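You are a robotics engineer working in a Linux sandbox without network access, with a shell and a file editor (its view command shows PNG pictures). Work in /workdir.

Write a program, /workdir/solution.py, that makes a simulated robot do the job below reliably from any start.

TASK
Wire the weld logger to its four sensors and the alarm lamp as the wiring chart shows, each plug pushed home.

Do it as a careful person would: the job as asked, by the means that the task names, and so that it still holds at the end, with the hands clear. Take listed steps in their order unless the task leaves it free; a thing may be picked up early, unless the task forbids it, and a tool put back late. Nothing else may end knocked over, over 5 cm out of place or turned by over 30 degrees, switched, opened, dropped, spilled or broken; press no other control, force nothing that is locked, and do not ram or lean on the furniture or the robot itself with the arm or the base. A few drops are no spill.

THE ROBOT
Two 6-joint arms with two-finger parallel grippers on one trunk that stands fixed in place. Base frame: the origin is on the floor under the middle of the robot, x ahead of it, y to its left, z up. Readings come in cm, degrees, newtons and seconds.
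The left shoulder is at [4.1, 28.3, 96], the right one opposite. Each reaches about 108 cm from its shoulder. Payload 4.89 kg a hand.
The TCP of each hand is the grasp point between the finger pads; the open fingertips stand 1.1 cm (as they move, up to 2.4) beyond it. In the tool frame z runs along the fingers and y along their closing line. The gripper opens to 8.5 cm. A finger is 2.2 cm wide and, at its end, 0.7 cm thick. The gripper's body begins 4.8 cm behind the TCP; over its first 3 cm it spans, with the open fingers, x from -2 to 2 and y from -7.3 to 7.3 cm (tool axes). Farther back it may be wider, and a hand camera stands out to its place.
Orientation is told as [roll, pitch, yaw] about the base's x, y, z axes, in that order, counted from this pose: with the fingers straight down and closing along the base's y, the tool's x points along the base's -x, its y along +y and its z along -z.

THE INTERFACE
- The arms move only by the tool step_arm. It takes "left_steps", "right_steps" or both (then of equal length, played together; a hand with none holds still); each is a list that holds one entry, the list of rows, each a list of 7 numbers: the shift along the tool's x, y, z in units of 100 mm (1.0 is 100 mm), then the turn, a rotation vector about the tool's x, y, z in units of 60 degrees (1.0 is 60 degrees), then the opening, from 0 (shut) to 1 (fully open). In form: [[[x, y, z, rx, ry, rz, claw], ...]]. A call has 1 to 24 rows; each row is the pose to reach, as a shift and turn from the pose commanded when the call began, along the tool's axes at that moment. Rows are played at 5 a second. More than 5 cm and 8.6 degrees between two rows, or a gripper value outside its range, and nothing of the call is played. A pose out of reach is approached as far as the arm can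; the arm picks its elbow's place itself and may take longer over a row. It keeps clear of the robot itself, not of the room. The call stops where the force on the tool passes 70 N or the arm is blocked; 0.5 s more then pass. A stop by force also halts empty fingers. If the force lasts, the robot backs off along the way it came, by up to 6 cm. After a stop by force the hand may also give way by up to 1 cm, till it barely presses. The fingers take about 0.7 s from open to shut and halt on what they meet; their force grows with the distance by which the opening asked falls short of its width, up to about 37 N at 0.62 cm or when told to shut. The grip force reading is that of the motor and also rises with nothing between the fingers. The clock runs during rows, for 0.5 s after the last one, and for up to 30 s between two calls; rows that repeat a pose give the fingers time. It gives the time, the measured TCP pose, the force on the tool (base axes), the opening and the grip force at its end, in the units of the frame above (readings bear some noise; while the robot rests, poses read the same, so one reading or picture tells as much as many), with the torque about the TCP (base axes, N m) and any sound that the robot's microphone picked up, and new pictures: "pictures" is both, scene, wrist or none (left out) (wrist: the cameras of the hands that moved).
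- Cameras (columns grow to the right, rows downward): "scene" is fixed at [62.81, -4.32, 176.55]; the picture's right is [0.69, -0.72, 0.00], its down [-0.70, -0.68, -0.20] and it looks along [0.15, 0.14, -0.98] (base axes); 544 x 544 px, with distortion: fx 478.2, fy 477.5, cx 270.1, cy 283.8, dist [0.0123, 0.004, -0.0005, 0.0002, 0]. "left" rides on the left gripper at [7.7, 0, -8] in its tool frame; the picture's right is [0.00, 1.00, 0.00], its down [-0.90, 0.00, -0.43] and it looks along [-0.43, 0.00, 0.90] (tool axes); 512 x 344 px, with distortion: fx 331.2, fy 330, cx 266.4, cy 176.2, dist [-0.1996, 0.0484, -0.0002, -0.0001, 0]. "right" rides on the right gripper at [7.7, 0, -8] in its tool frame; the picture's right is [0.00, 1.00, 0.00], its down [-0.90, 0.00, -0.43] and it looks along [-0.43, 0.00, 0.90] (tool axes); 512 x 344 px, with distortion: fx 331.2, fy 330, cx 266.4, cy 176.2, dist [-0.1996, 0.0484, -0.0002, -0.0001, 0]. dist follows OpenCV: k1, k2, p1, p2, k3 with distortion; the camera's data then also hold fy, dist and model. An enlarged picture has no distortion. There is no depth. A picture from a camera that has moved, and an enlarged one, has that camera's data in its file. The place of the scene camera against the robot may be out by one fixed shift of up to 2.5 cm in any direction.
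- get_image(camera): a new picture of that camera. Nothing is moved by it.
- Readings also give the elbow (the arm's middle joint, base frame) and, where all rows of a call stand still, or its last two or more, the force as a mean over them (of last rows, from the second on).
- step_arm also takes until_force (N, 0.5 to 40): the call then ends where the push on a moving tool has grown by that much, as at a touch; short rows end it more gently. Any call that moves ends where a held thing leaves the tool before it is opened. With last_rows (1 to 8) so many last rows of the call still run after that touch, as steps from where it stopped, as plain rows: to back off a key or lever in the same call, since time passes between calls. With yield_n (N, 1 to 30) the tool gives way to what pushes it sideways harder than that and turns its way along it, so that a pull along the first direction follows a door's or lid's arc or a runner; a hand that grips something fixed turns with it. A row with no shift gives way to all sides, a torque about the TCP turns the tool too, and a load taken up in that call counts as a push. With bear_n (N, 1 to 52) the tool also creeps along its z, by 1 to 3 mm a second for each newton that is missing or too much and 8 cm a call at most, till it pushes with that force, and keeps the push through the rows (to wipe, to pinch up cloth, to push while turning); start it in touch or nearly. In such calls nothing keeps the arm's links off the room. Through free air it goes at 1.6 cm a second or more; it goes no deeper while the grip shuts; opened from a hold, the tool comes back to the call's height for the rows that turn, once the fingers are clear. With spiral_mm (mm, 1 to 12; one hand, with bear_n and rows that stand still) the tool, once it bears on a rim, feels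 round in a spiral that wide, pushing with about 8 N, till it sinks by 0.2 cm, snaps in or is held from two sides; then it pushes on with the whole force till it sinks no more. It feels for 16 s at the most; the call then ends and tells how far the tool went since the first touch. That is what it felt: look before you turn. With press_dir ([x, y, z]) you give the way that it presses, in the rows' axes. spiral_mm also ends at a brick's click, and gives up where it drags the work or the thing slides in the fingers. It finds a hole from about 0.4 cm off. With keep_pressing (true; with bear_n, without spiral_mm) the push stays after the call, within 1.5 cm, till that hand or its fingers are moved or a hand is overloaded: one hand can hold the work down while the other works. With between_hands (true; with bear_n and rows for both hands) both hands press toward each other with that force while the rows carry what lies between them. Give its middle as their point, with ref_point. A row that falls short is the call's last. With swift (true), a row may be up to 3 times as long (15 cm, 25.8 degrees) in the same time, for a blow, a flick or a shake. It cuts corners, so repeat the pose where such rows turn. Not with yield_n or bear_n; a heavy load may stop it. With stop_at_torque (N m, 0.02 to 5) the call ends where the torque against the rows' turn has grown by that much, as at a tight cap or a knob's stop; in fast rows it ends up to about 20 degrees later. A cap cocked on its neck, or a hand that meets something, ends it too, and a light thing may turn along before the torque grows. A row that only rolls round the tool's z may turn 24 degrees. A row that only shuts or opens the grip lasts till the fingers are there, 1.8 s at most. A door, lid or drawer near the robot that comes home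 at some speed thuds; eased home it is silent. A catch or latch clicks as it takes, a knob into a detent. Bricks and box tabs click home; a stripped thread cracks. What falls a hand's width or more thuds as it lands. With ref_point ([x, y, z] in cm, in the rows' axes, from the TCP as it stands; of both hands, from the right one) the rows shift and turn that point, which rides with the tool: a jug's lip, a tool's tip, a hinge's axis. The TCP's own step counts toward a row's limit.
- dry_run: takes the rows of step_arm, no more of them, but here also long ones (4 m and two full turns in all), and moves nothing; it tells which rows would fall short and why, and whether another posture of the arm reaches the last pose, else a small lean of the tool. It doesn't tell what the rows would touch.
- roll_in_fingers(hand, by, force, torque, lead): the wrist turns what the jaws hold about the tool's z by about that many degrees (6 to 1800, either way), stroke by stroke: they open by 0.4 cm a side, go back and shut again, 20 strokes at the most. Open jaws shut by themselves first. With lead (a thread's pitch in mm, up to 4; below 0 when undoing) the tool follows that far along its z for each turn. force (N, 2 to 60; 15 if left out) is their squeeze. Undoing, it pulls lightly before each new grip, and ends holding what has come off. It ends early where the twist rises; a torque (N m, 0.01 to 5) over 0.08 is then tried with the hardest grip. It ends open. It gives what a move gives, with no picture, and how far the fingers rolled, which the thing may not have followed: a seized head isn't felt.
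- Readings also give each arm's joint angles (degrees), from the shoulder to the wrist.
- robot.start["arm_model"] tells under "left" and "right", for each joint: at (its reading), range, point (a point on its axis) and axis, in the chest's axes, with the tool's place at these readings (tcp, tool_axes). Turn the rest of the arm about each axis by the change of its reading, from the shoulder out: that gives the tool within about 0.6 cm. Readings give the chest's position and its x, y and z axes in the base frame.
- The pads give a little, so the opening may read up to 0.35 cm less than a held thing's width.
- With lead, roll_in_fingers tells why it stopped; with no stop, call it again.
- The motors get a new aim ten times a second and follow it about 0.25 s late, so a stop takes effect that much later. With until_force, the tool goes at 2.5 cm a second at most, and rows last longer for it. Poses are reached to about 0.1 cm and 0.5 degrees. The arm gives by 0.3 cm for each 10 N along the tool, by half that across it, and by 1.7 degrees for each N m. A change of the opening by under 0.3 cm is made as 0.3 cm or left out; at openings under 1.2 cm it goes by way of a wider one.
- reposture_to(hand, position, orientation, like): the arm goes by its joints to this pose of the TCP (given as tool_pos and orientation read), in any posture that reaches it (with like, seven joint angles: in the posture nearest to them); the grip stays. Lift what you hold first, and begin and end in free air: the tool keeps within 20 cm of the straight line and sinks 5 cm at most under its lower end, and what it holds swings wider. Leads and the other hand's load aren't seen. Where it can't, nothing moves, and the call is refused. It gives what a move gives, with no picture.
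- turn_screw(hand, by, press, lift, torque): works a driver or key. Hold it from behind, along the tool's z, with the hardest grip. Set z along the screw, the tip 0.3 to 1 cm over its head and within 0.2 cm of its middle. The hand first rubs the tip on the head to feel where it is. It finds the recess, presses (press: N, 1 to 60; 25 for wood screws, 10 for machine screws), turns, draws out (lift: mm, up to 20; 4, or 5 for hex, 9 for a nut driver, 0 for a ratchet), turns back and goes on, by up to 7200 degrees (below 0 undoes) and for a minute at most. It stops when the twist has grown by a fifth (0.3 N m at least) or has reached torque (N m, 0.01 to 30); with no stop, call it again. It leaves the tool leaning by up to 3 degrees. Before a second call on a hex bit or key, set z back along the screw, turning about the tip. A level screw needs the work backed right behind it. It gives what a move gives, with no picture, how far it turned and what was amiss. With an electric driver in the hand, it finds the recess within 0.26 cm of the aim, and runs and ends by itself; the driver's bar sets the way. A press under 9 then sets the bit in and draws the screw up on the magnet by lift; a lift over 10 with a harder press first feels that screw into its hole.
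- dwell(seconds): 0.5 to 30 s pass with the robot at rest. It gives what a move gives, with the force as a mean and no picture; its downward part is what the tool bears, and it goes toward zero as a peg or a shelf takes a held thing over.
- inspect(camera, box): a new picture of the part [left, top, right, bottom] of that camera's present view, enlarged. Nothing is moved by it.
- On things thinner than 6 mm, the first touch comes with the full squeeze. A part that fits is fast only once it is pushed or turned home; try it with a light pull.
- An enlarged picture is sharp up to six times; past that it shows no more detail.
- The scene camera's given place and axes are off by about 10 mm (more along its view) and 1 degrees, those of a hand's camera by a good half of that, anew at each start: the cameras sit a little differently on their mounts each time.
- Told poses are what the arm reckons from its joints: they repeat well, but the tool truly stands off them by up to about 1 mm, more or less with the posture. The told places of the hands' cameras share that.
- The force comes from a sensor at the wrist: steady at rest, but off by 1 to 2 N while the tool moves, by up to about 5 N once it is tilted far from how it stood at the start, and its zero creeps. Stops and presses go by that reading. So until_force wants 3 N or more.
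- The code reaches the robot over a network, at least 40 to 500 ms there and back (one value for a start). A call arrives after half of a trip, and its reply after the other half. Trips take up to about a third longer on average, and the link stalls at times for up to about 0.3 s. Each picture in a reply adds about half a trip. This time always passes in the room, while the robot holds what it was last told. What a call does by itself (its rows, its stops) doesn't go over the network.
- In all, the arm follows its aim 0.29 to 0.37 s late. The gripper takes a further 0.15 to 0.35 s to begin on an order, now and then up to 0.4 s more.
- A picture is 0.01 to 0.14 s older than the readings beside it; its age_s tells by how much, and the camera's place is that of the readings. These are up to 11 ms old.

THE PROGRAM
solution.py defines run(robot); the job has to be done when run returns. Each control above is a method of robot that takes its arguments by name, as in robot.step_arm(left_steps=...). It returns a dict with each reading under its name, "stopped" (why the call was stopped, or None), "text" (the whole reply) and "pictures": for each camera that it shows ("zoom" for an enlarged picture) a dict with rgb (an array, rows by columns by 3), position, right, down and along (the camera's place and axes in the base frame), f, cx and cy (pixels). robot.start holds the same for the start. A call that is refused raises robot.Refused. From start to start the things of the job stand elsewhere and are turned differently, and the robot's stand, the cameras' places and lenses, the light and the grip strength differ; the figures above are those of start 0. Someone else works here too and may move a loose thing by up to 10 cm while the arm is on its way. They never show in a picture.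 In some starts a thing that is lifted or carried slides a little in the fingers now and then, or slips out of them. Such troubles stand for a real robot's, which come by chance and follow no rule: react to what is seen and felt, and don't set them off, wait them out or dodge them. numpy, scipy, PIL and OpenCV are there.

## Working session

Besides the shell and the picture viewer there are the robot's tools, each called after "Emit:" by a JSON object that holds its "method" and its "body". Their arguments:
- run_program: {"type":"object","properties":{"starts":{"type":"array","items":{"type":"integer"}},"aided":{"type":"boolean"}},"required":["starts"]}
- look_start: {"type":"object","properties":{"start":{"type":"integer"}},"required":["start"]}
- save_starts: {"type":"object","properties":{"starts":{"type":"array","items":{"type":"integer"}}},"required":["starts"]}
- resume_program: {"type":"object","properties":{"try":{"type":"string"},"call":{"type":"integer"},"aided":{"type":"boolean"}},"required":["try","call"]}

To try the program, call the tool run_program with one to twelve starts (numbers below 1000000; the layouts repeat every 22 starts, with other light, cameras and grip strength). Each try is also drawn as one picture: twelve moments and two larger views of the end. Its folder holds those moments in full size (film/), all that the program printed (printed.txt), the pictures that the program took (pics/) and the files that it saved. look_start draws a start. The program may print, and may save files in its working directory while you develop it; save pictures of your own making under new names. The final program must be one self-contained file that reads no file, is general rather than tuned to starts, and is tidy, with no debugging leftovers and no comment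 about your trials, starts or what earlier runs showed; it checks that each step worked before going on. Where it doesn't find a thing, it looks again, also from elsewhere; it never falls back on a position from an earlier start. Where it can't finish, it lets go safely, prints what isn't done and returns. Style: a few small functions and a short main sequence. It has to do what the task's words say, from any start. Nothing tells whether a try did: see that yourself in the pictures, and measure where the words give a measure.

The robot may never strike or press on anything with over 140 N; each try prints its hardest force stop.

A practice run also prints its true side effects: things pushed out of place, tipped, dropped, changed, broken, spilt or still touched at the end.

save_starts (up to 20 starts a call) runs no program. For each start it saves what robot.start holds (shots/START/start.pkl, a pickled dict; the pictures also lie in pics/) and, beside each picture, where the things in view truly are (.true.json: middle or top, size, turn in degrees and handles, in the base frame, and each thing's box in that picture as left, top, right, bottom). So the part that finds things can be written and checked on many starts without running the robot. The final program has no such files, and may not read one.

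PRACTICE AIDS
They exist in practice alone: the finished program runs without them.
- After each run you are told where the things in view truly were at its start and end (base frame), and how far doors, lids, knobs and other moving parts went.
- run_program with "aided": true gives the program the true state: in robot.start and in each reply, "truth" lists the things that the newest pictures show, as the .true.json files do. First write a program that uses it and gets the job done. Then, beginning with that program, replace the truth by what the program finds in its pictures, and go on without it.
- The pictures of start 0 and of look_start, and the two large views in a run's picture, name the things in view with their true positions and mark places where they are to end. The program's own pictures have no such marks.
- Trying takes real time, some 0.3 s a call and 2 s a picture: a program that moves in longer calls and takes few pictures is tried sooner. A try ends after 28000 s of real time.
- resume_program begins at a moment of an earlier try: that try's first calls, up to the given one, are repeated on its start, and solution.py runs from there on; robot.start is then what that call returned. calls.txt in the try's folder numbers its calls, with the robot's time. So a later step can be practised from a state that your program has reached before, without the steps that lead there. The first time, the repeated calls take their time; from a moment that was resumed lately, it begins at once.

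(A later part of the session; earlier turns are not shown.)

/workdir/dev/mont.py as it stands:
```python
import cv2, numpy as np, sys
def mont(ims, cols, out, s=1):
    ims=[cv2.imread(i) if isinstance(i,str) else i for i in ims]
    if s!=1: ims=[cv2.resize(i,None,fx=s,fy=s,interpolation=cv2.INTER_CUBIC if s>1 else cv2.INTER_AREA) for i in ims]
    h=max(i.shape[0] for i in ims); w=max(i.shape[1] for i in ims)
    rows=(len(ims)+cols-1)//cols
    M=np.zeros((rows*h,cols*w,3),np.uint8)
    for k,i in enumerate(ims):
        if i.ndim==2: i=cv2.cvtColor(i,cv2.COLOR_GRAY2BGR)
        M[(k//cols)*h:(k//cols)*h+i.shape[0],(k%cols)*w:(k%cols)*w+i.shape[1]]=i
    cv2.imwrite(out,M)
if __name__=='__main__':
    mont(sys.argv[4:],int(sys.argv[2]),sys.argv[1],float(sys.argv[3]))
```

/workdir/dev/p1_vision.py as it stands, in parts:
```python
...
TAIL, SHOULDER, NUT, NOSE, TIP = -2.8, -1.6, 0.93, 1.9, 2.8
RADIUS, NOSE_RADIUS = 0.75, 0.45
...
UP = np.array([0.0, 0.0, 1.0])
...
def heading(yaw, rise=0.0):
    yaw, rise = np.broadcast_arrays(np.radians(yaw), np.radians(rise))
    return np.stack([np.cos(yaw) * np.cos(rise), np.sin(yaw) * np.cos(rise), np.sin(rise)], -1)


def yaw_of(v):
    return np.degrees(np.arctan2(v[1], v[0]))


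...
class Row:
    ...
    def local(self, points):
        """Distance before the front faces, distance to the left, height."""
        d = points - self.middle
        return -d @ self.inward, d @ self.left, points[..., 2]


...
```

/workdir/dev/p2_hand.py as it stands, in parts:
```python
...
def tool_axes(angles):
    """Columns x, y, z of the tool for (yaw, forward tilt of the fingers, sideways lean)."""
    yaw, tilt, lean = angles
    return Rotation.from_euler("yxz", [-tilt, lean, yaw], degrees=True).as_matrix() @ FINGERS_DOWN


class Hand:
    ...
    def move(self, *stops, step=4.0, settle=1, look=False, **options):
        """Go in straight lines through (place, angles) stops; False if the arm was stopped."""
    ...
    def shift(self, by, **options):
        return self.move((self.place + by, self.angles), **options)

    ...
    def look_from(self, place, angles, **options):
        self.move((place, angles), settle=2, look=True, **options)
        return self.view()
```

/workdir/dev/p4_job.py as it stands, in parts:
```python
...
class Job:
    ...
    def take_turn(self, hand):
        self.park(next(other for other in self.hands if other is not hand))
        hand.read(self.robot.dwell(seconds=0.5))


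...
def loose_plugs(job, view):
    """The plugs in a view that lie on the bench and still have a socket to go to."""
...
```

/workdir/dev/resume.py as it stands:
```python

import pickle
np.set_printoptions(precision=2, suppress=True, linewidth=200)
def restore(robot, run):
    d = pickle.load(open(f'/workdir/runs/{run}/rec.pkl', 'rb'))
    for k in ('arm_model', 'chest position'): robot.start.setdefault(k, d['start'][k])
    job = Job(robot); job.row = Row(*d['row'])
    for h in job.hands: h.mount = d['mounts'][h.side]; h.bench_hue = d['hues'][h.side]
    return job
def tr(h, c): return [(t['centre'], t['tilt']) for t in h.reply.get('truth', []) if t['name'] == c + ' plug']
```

View /workdir/v/a.png

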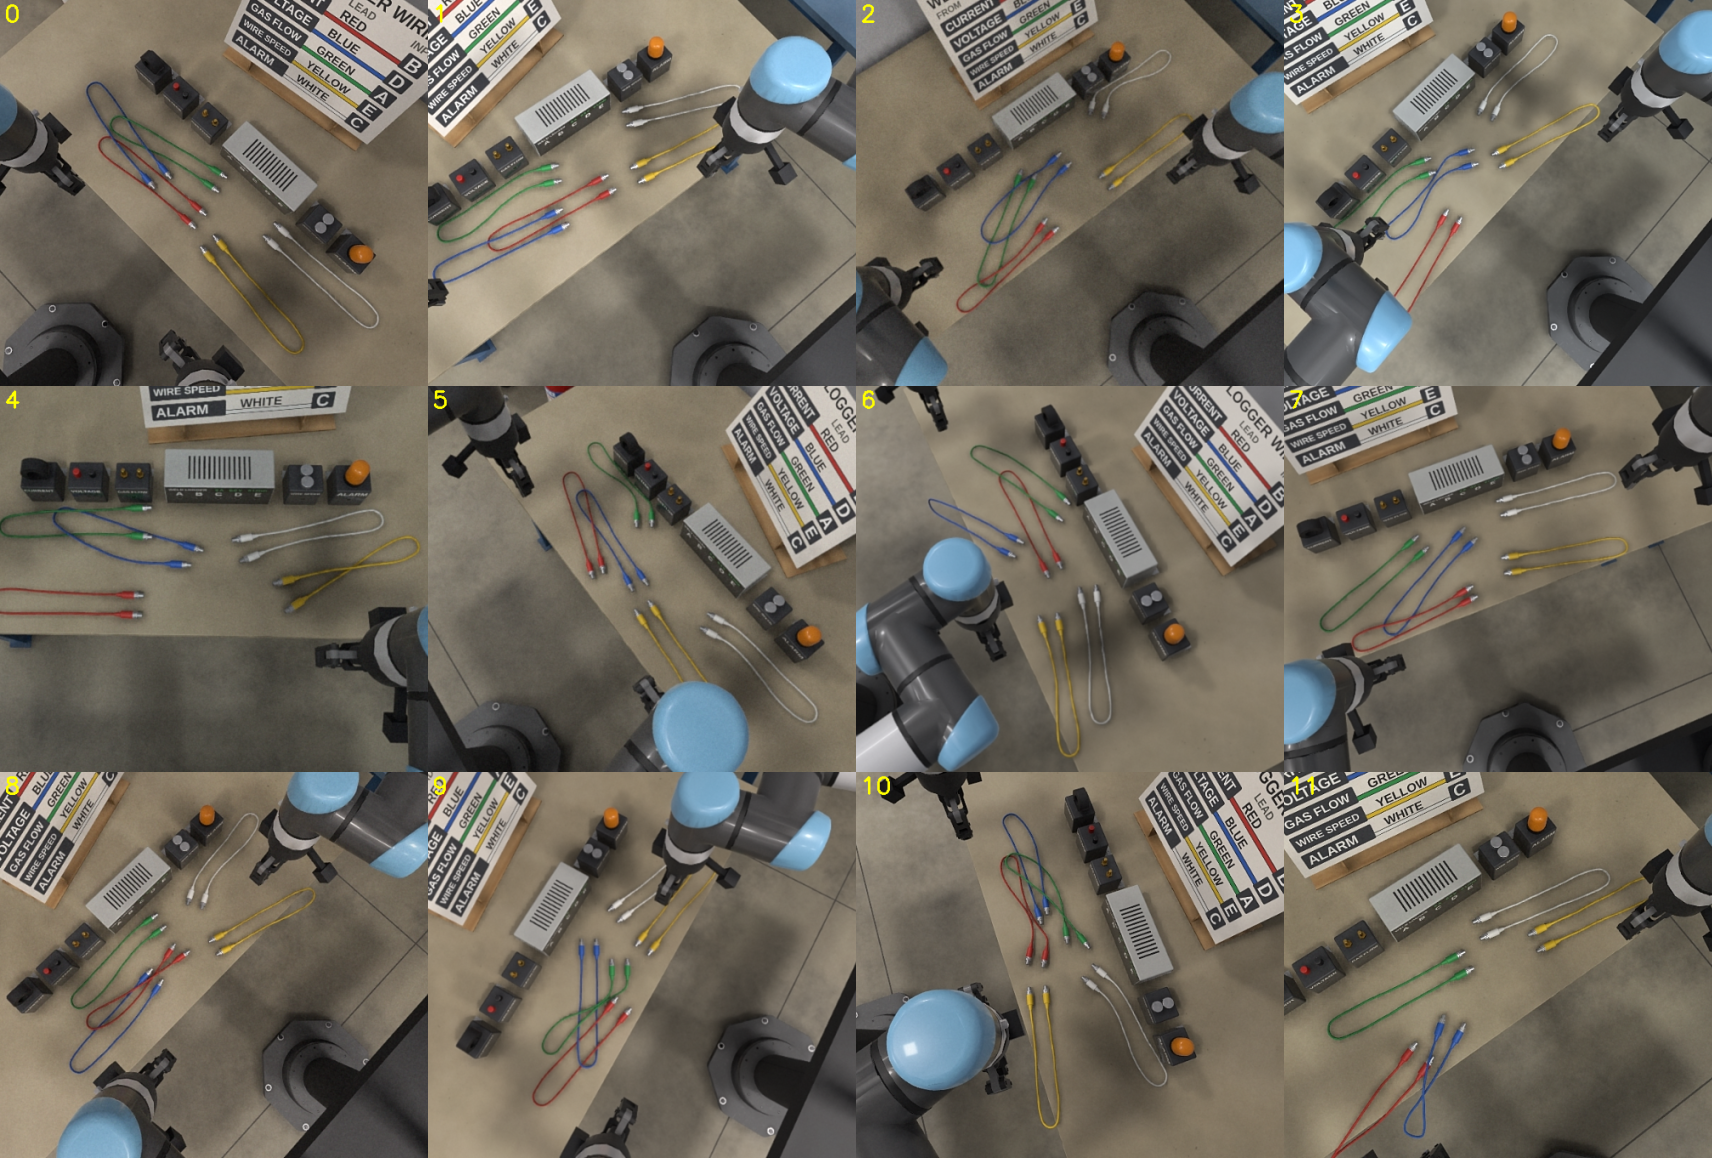

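```bash
cd /workdir && cat > dev/ex6.py <<'E'
def ext(w): return np.sqrt(5.75**2-(w/2-0.55)**2)-3.36
def endwise(job,h,p,tilt=8,lean=7,tail_z=1.1,w0=6.4):
    row=job.row
    s=1 if p.axis@row.left>0 else -1      # nose to the left (+y tool)
    yaw=yaw_of(p.axis)-90*s
    angles=np.array([yaw,tilt,-s*lean])
    A=tool_axes(angles)
    out=-heading(yaw)
    d=row.local(p.centre)[0]
    off=max(0,1.4-d)
    tip=p.centre+SHOULDER*p.axis+out*off+(tail_z-RADIUS)*UP
    place=tip-A@(0,-s*2.25,ext(4.5))
    print('nose tip',place+A@(0,s*2.25,ext(4.5)),'angles',angles)
    h.opening=w0
    h.move((place+10*UP+3*out,angles),(place+3*UP+.3*out,angles),step=2,settle=2,look=True)
    h.move((place,angles),step=.3,until_force=4,look=True); print(h.place-place,h.force,h.reply['stopped'],tr(h,p.colour))
    return out
def run(robot):
    job=restore(robot,'008_start4'); h=job.hands[0]; row=job.row
    job.take_turn(h)
    c=np.array([89.6,2.3,74.75]); ang=np.array([0,0,0.]); A=tool_axes(ang)
    v=h.look_from(c-A@(-1.8,0,13),ang)
    p=min([p for p in loose_plugs(job,v) if p.colour=='green'],key=lambda p:np.linalg.norm(p.centre-c)); print(p)
    out=endwise(job,h,p)
    h.opening=0; h.shift(0,settle=6,look=True); print(h.width,h.force,tr(h,'green'))
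    h.shift(out*2+UP*.5,step=.5,look=True); print(h.width,h.force,tr(h,'green'))
    h.shift(out*2+UP*4,step=.8,look=True); print(h.width,h.force,tr(h,'green'))
    h.move((h.place+out*10,h.angles+(50,0,0)),step=1.2,look=True); print(h.width,h.force,tr(h,'green'))
E
cat dev/p1_vision.py dev/p2_hand.py dev/p3_plan.py dev/p4_job.py dev/resume.py dev/ex6.py > solution.py; python3 - <<'E'
import solution as S, numpy as np
print(S.tool_axes([0,8,7]), S.tool_axes([0,8,-7]))
E
```

```text
[[-0.99  0.    0.14]
 [ 0.02  0.99  0.12]
 [-0.14  0.12 -0.98]] [[-0.99  0.    0.14]
 [-0.02  0.99 -0.12]
 [-0.14 -0.12 -0.98]]
```

Emit:
{"method": "resume_program", "body": {"try": "008_start4", "call": 28, "aided": true}}

```text
start 4: the program ran to its end; ended at 98 s after 10 calls; force stops 0; side effects: wm green lead b is still touched; picture: runs/010_start4/film.png
truly, at the start (base frame, cm): red lead middle [69.2, 19.7, 74.3]; red plug middle [66.8, 3.3, 74.7], turned 80.0 degrees; red plug middle [70.8, 3.2, 74.7], turned 162.0 degrees; blue lead middle [83.6, 8.1, 74.4]; blue plug middle [77.4, -6.3, 74.7], turned -1.0 degrees; blue plug middle [81.2, -8.9, 74.7], turned -16.0 degrees; green lead middle [86.0, 18.6, 74.4]; green plug middle [83.4, 1.9, 74.7], turned 175.0 degrees; green plug middle [89.7, 2.3, 74.7], turned 169.0 degrees; yellow lead middle [78.0, -44.2, 74.5]; yellow plug middle [69.3, -30.2, 74.7], turned -144.0 degrees; yellow plug middle [74.3, -28.4, 74.7], turned -162.0 degrees; white lead middle [85.4, -36.7, 74.3]; white plug middle [79.1, -21.5, 74.7], turned -163.0 degrees; white plug middle [83.2, -20.1, 74.7], turned 30.0 degrees
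truly, at the end (base frame, cm): red lead middle [69.2, 19.7, 74.3]; red plug middle [66.8, 3.3, 74.7], turned 80.0 degrees; red plug middle [70.8, 3.2, 74.7], turned 162.0 degrees; blue lead middle [82.7, 5.9, 74.4]; blue plug middle [80.0, -10.2, 74.8], turned 1.0 degrees; blue plug middle [82.2, -10.6, 74.8], turned -15.0 degrees; green lead middle [74.3, 14.8, 75.1]; green plug middle [81.7, -0.7, 74.8], turned -163.0 degrees; green plug middle [74.9, 1.4, 79.1], turned 113.0 degrees; yellow lead middle [78.0, -44.2, 74.5]; yellow plug middle [69.3, -30.2, 74.7], turned -144.0 degrees; yellow plug middle [74.3, -28.4, 74.7], turned -162.0 degrees; white lead middle [85.4, -36.7, 74.3]; white plug middle [79.1, -21.5, 74.7], turned -163.0 degrees; white plug middle [83.2, -20.1, 74.7], turned 30.0 degrees; wiring chart middle [115.4, -19.2, 91.4], turned -84.0 degrees
Plug(colour='green', centre=array([89.56,  2.34, 74.75]), axis=array([ 0.07, -1.  ,  0.  ]), score=np.float32(0.828419))
nose tip [89.72 -0.53 74.55] angles [4.13 8.   7.  ]
[-0.04 -0.01  0.04] [-0.5  0.3  0.9] None [([83.4, 1.9, 74.7], 90), ([89.7, 2.3, 74.7], 90)]
4.4 [-0.3  0.1  3.4] [([83.0, 1.8, 74.8], 90), ([89.7, 2.3, 74.7], 91)]
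4.4 [0.  0.2 0.3] [([83.0, 1.8, 74.8], 90), ([87.7, 2.2, 75.1], 91)]
4.4 [0.  0.  0.2] [([82.9, 1.8, 74.8], 90), ([85.7, 2.0, 79.1], 91)]
4.4 [ 0.4 -0.3  0.6] [([81.8, -0.5, 74.8], 90), ([74.9, 1.4, 79.1], 91)]
```

```bash
cd /workdir && ls runs/010_start4/pics/*.png; python3 dev/mont.py v/a.png 3 1 $(ls runs/010_start4/pics/*left.png | tail -7 | grep -v xx | sed -n '1p;3,7p')
```

```text
runs/010_start4/pics/039_right.png
runs/010_start4/pics/045_left.png
runs/010_start4/pics/046_left.png
runs/010_start4/pics/048_left.png
runs/010_start4/pics/049_left.png
runs/010_start4/pics/051_left.png
runs/010_start4/pics/052_left.png
runs/010_start4/pics/054_left.png
```

View /workdir/v/a.png

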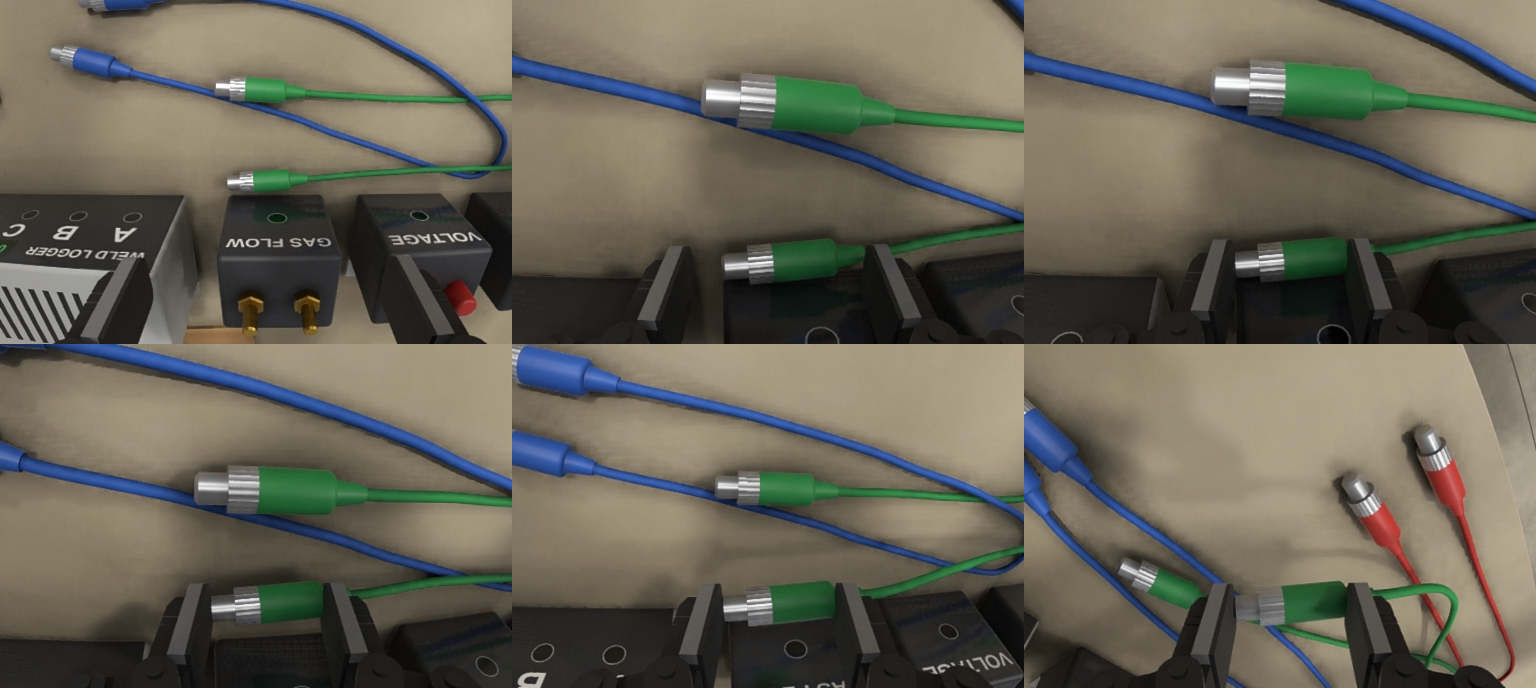

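```bash
cd /workdir && nproc && cp -r dev dev_old && python3 - <<'E'
import pickle,numpy as np
d=pickle.load(open('runs/008_start0/rec.pkl','rb'))
for e in d['rec']:
    if e['n'] in (43,44,105): print(e['n'],e['r']['text'],'\n')
z=[e for e in d['rec'] if e['call']=='inspect'][0]
p=z['r']['pictures']['zoom']; print({k:(v if k!='rgb' else v.shape) for k,v in p.items()})
print(z['r'].keys())
E
```

```text
2
43 t: 94.8
left_tool_pos: [57.99, 37.51, 104.07]
left_orientation: [0.1, -0.2, 0.1]
left_force: [-0.3, 0.2, -0.2]
left_moment: [-0.05, -0.02, -0.01]
left_width: 8.53
left_gripper_force: 0.0
left_joint angles: [-9.9, 3.5, 0.0, 101.6, 105.3, 90.0, -9.9]
left_elbow: [8.6, 41.81, 138.41]
right_tool_pos: [83.43, -31.52, 79.5]
right_orientation: [-0.2, -11.4, -0.1]
right_force: [-16.9, -2.6, 6.3]
right_moment: [-0.11, 0.11, -0.04]
right_width: 1.48
right_gripper_force: 36.5
right_joint angles: [-2.2, 47.2, 0.0, 80.0, 138.6, 89.7, -2.1]
right_elbow: [37.2, -42.5, 124.9]
right joints allow a turn about the tool's z of: [170.0, -170.0]
chest position: [-0.06, -0.02, 96.0]
chest axes: [[1.0, 0.0, 0.0005], [0.0, 1.0, 0.0], [-0.0005, 0.0, 1.0]]
heard: snap 

44 t: 95.9
left_tool_pos: [58.01, 37.51, 104.06]
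left_orientation: [0.1, -0.2, 0.1]
left_force: [-0.2, 0.1, -0.3]
left_moment: [-0.04, -0.02, -0.01]
left_width: 8.53
left_gripper_force: 0.0
left_joint angles: [-9.9, 3.5, 0.0, 101.6, 105.3, 90.0, -9.9]
left_elbow: [8.68, 41.79, 138.4]
right_tool_pos: [83.42, -31.51, 79.49]
right_orientation: [-0.2, -11.6, -0.1]
right_force: [-10.1, -4.0, 5.1]
right_moment: [-0.1, 0.07, -0.05]
right_width: 1.48
right_gripper_force: 36.9
right_joint angles: [-2.2, 47.1, 0.0, 80.2, 139.0, 89.8, -2.1]
right_elbow: [37.1, -42.49, 124.91]
right joints allow a turn about the tool's z of: [170.0, -170.0]
chest position: [-0.04, -0.02, 96.0]
chest axes: [[1.0, 0.0, 0.0003], [0.0, 1.0, 0.0], [-0.0003, 0.0, 1.0]] 

105 t: 224.9
left_tool_pos: [73.69, 14.18, 76.9]
left_orientation: [-0.2, -12.0, -96.6]
left_force: [-0.8, 0.2, 0.2]
left_moment: [-0.06, -0.08, 0.01]
left_width: 2.67
left_gripper_force: 0.1
left_joint angles: [7.8, 46.0, 0.0, 83.5, 129.6, 78.0, -88.8]
left_elbow: [36.21, 37.2, 125.5]
right_tool_pos: [58.07, -46.47, 104.13]
right_orientation: [-0.4, 0.0, 0.1]
right_force: [-0.2, -0.1, 0.4]
right_moment: [0.0, -0.02, 0.0]
right_width: 8.53
right_gripper_force: 0.0
right_joint angles: [-19.6, 3.5, 0.0, 101.4, 105.1, 90.4, -19.7]
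right_elbow: [8.69, -42.21, 138.39]
left joints allow a turn about the tool's z of: [80.0, -260.0]
chest position: [-0.01, -0.02, 96.0]
chest axes: [[1.0, 0.0, 0.0], [0.0, 1.0, 0.0], [0.0, 0.0, 1.0]]
stopped in row 10 (left hand): the force on the tool changed by as much as was asked; the commanded pose now lies on the row's line, as far along as the tool got 

{'position': array([ 71.27, -31.36,  85.73]), 'right': array([-0.0024,  1.    ,  0.0011]), 'down': array([0.7939, 0.0013, 0.608 ]), 'along': array([ 0.608 ,  0.0023, -0.7939]), 'f': 673.4, 'cx': 256.9, 'cy': 23.1, 'age_s': 0.045, 'rgb': (346, 512, 3)}
dict_keys(['stopped', 'text', '2.03 times; it has an f, cx and cy of its own', 'truth', 'pictures'])
```

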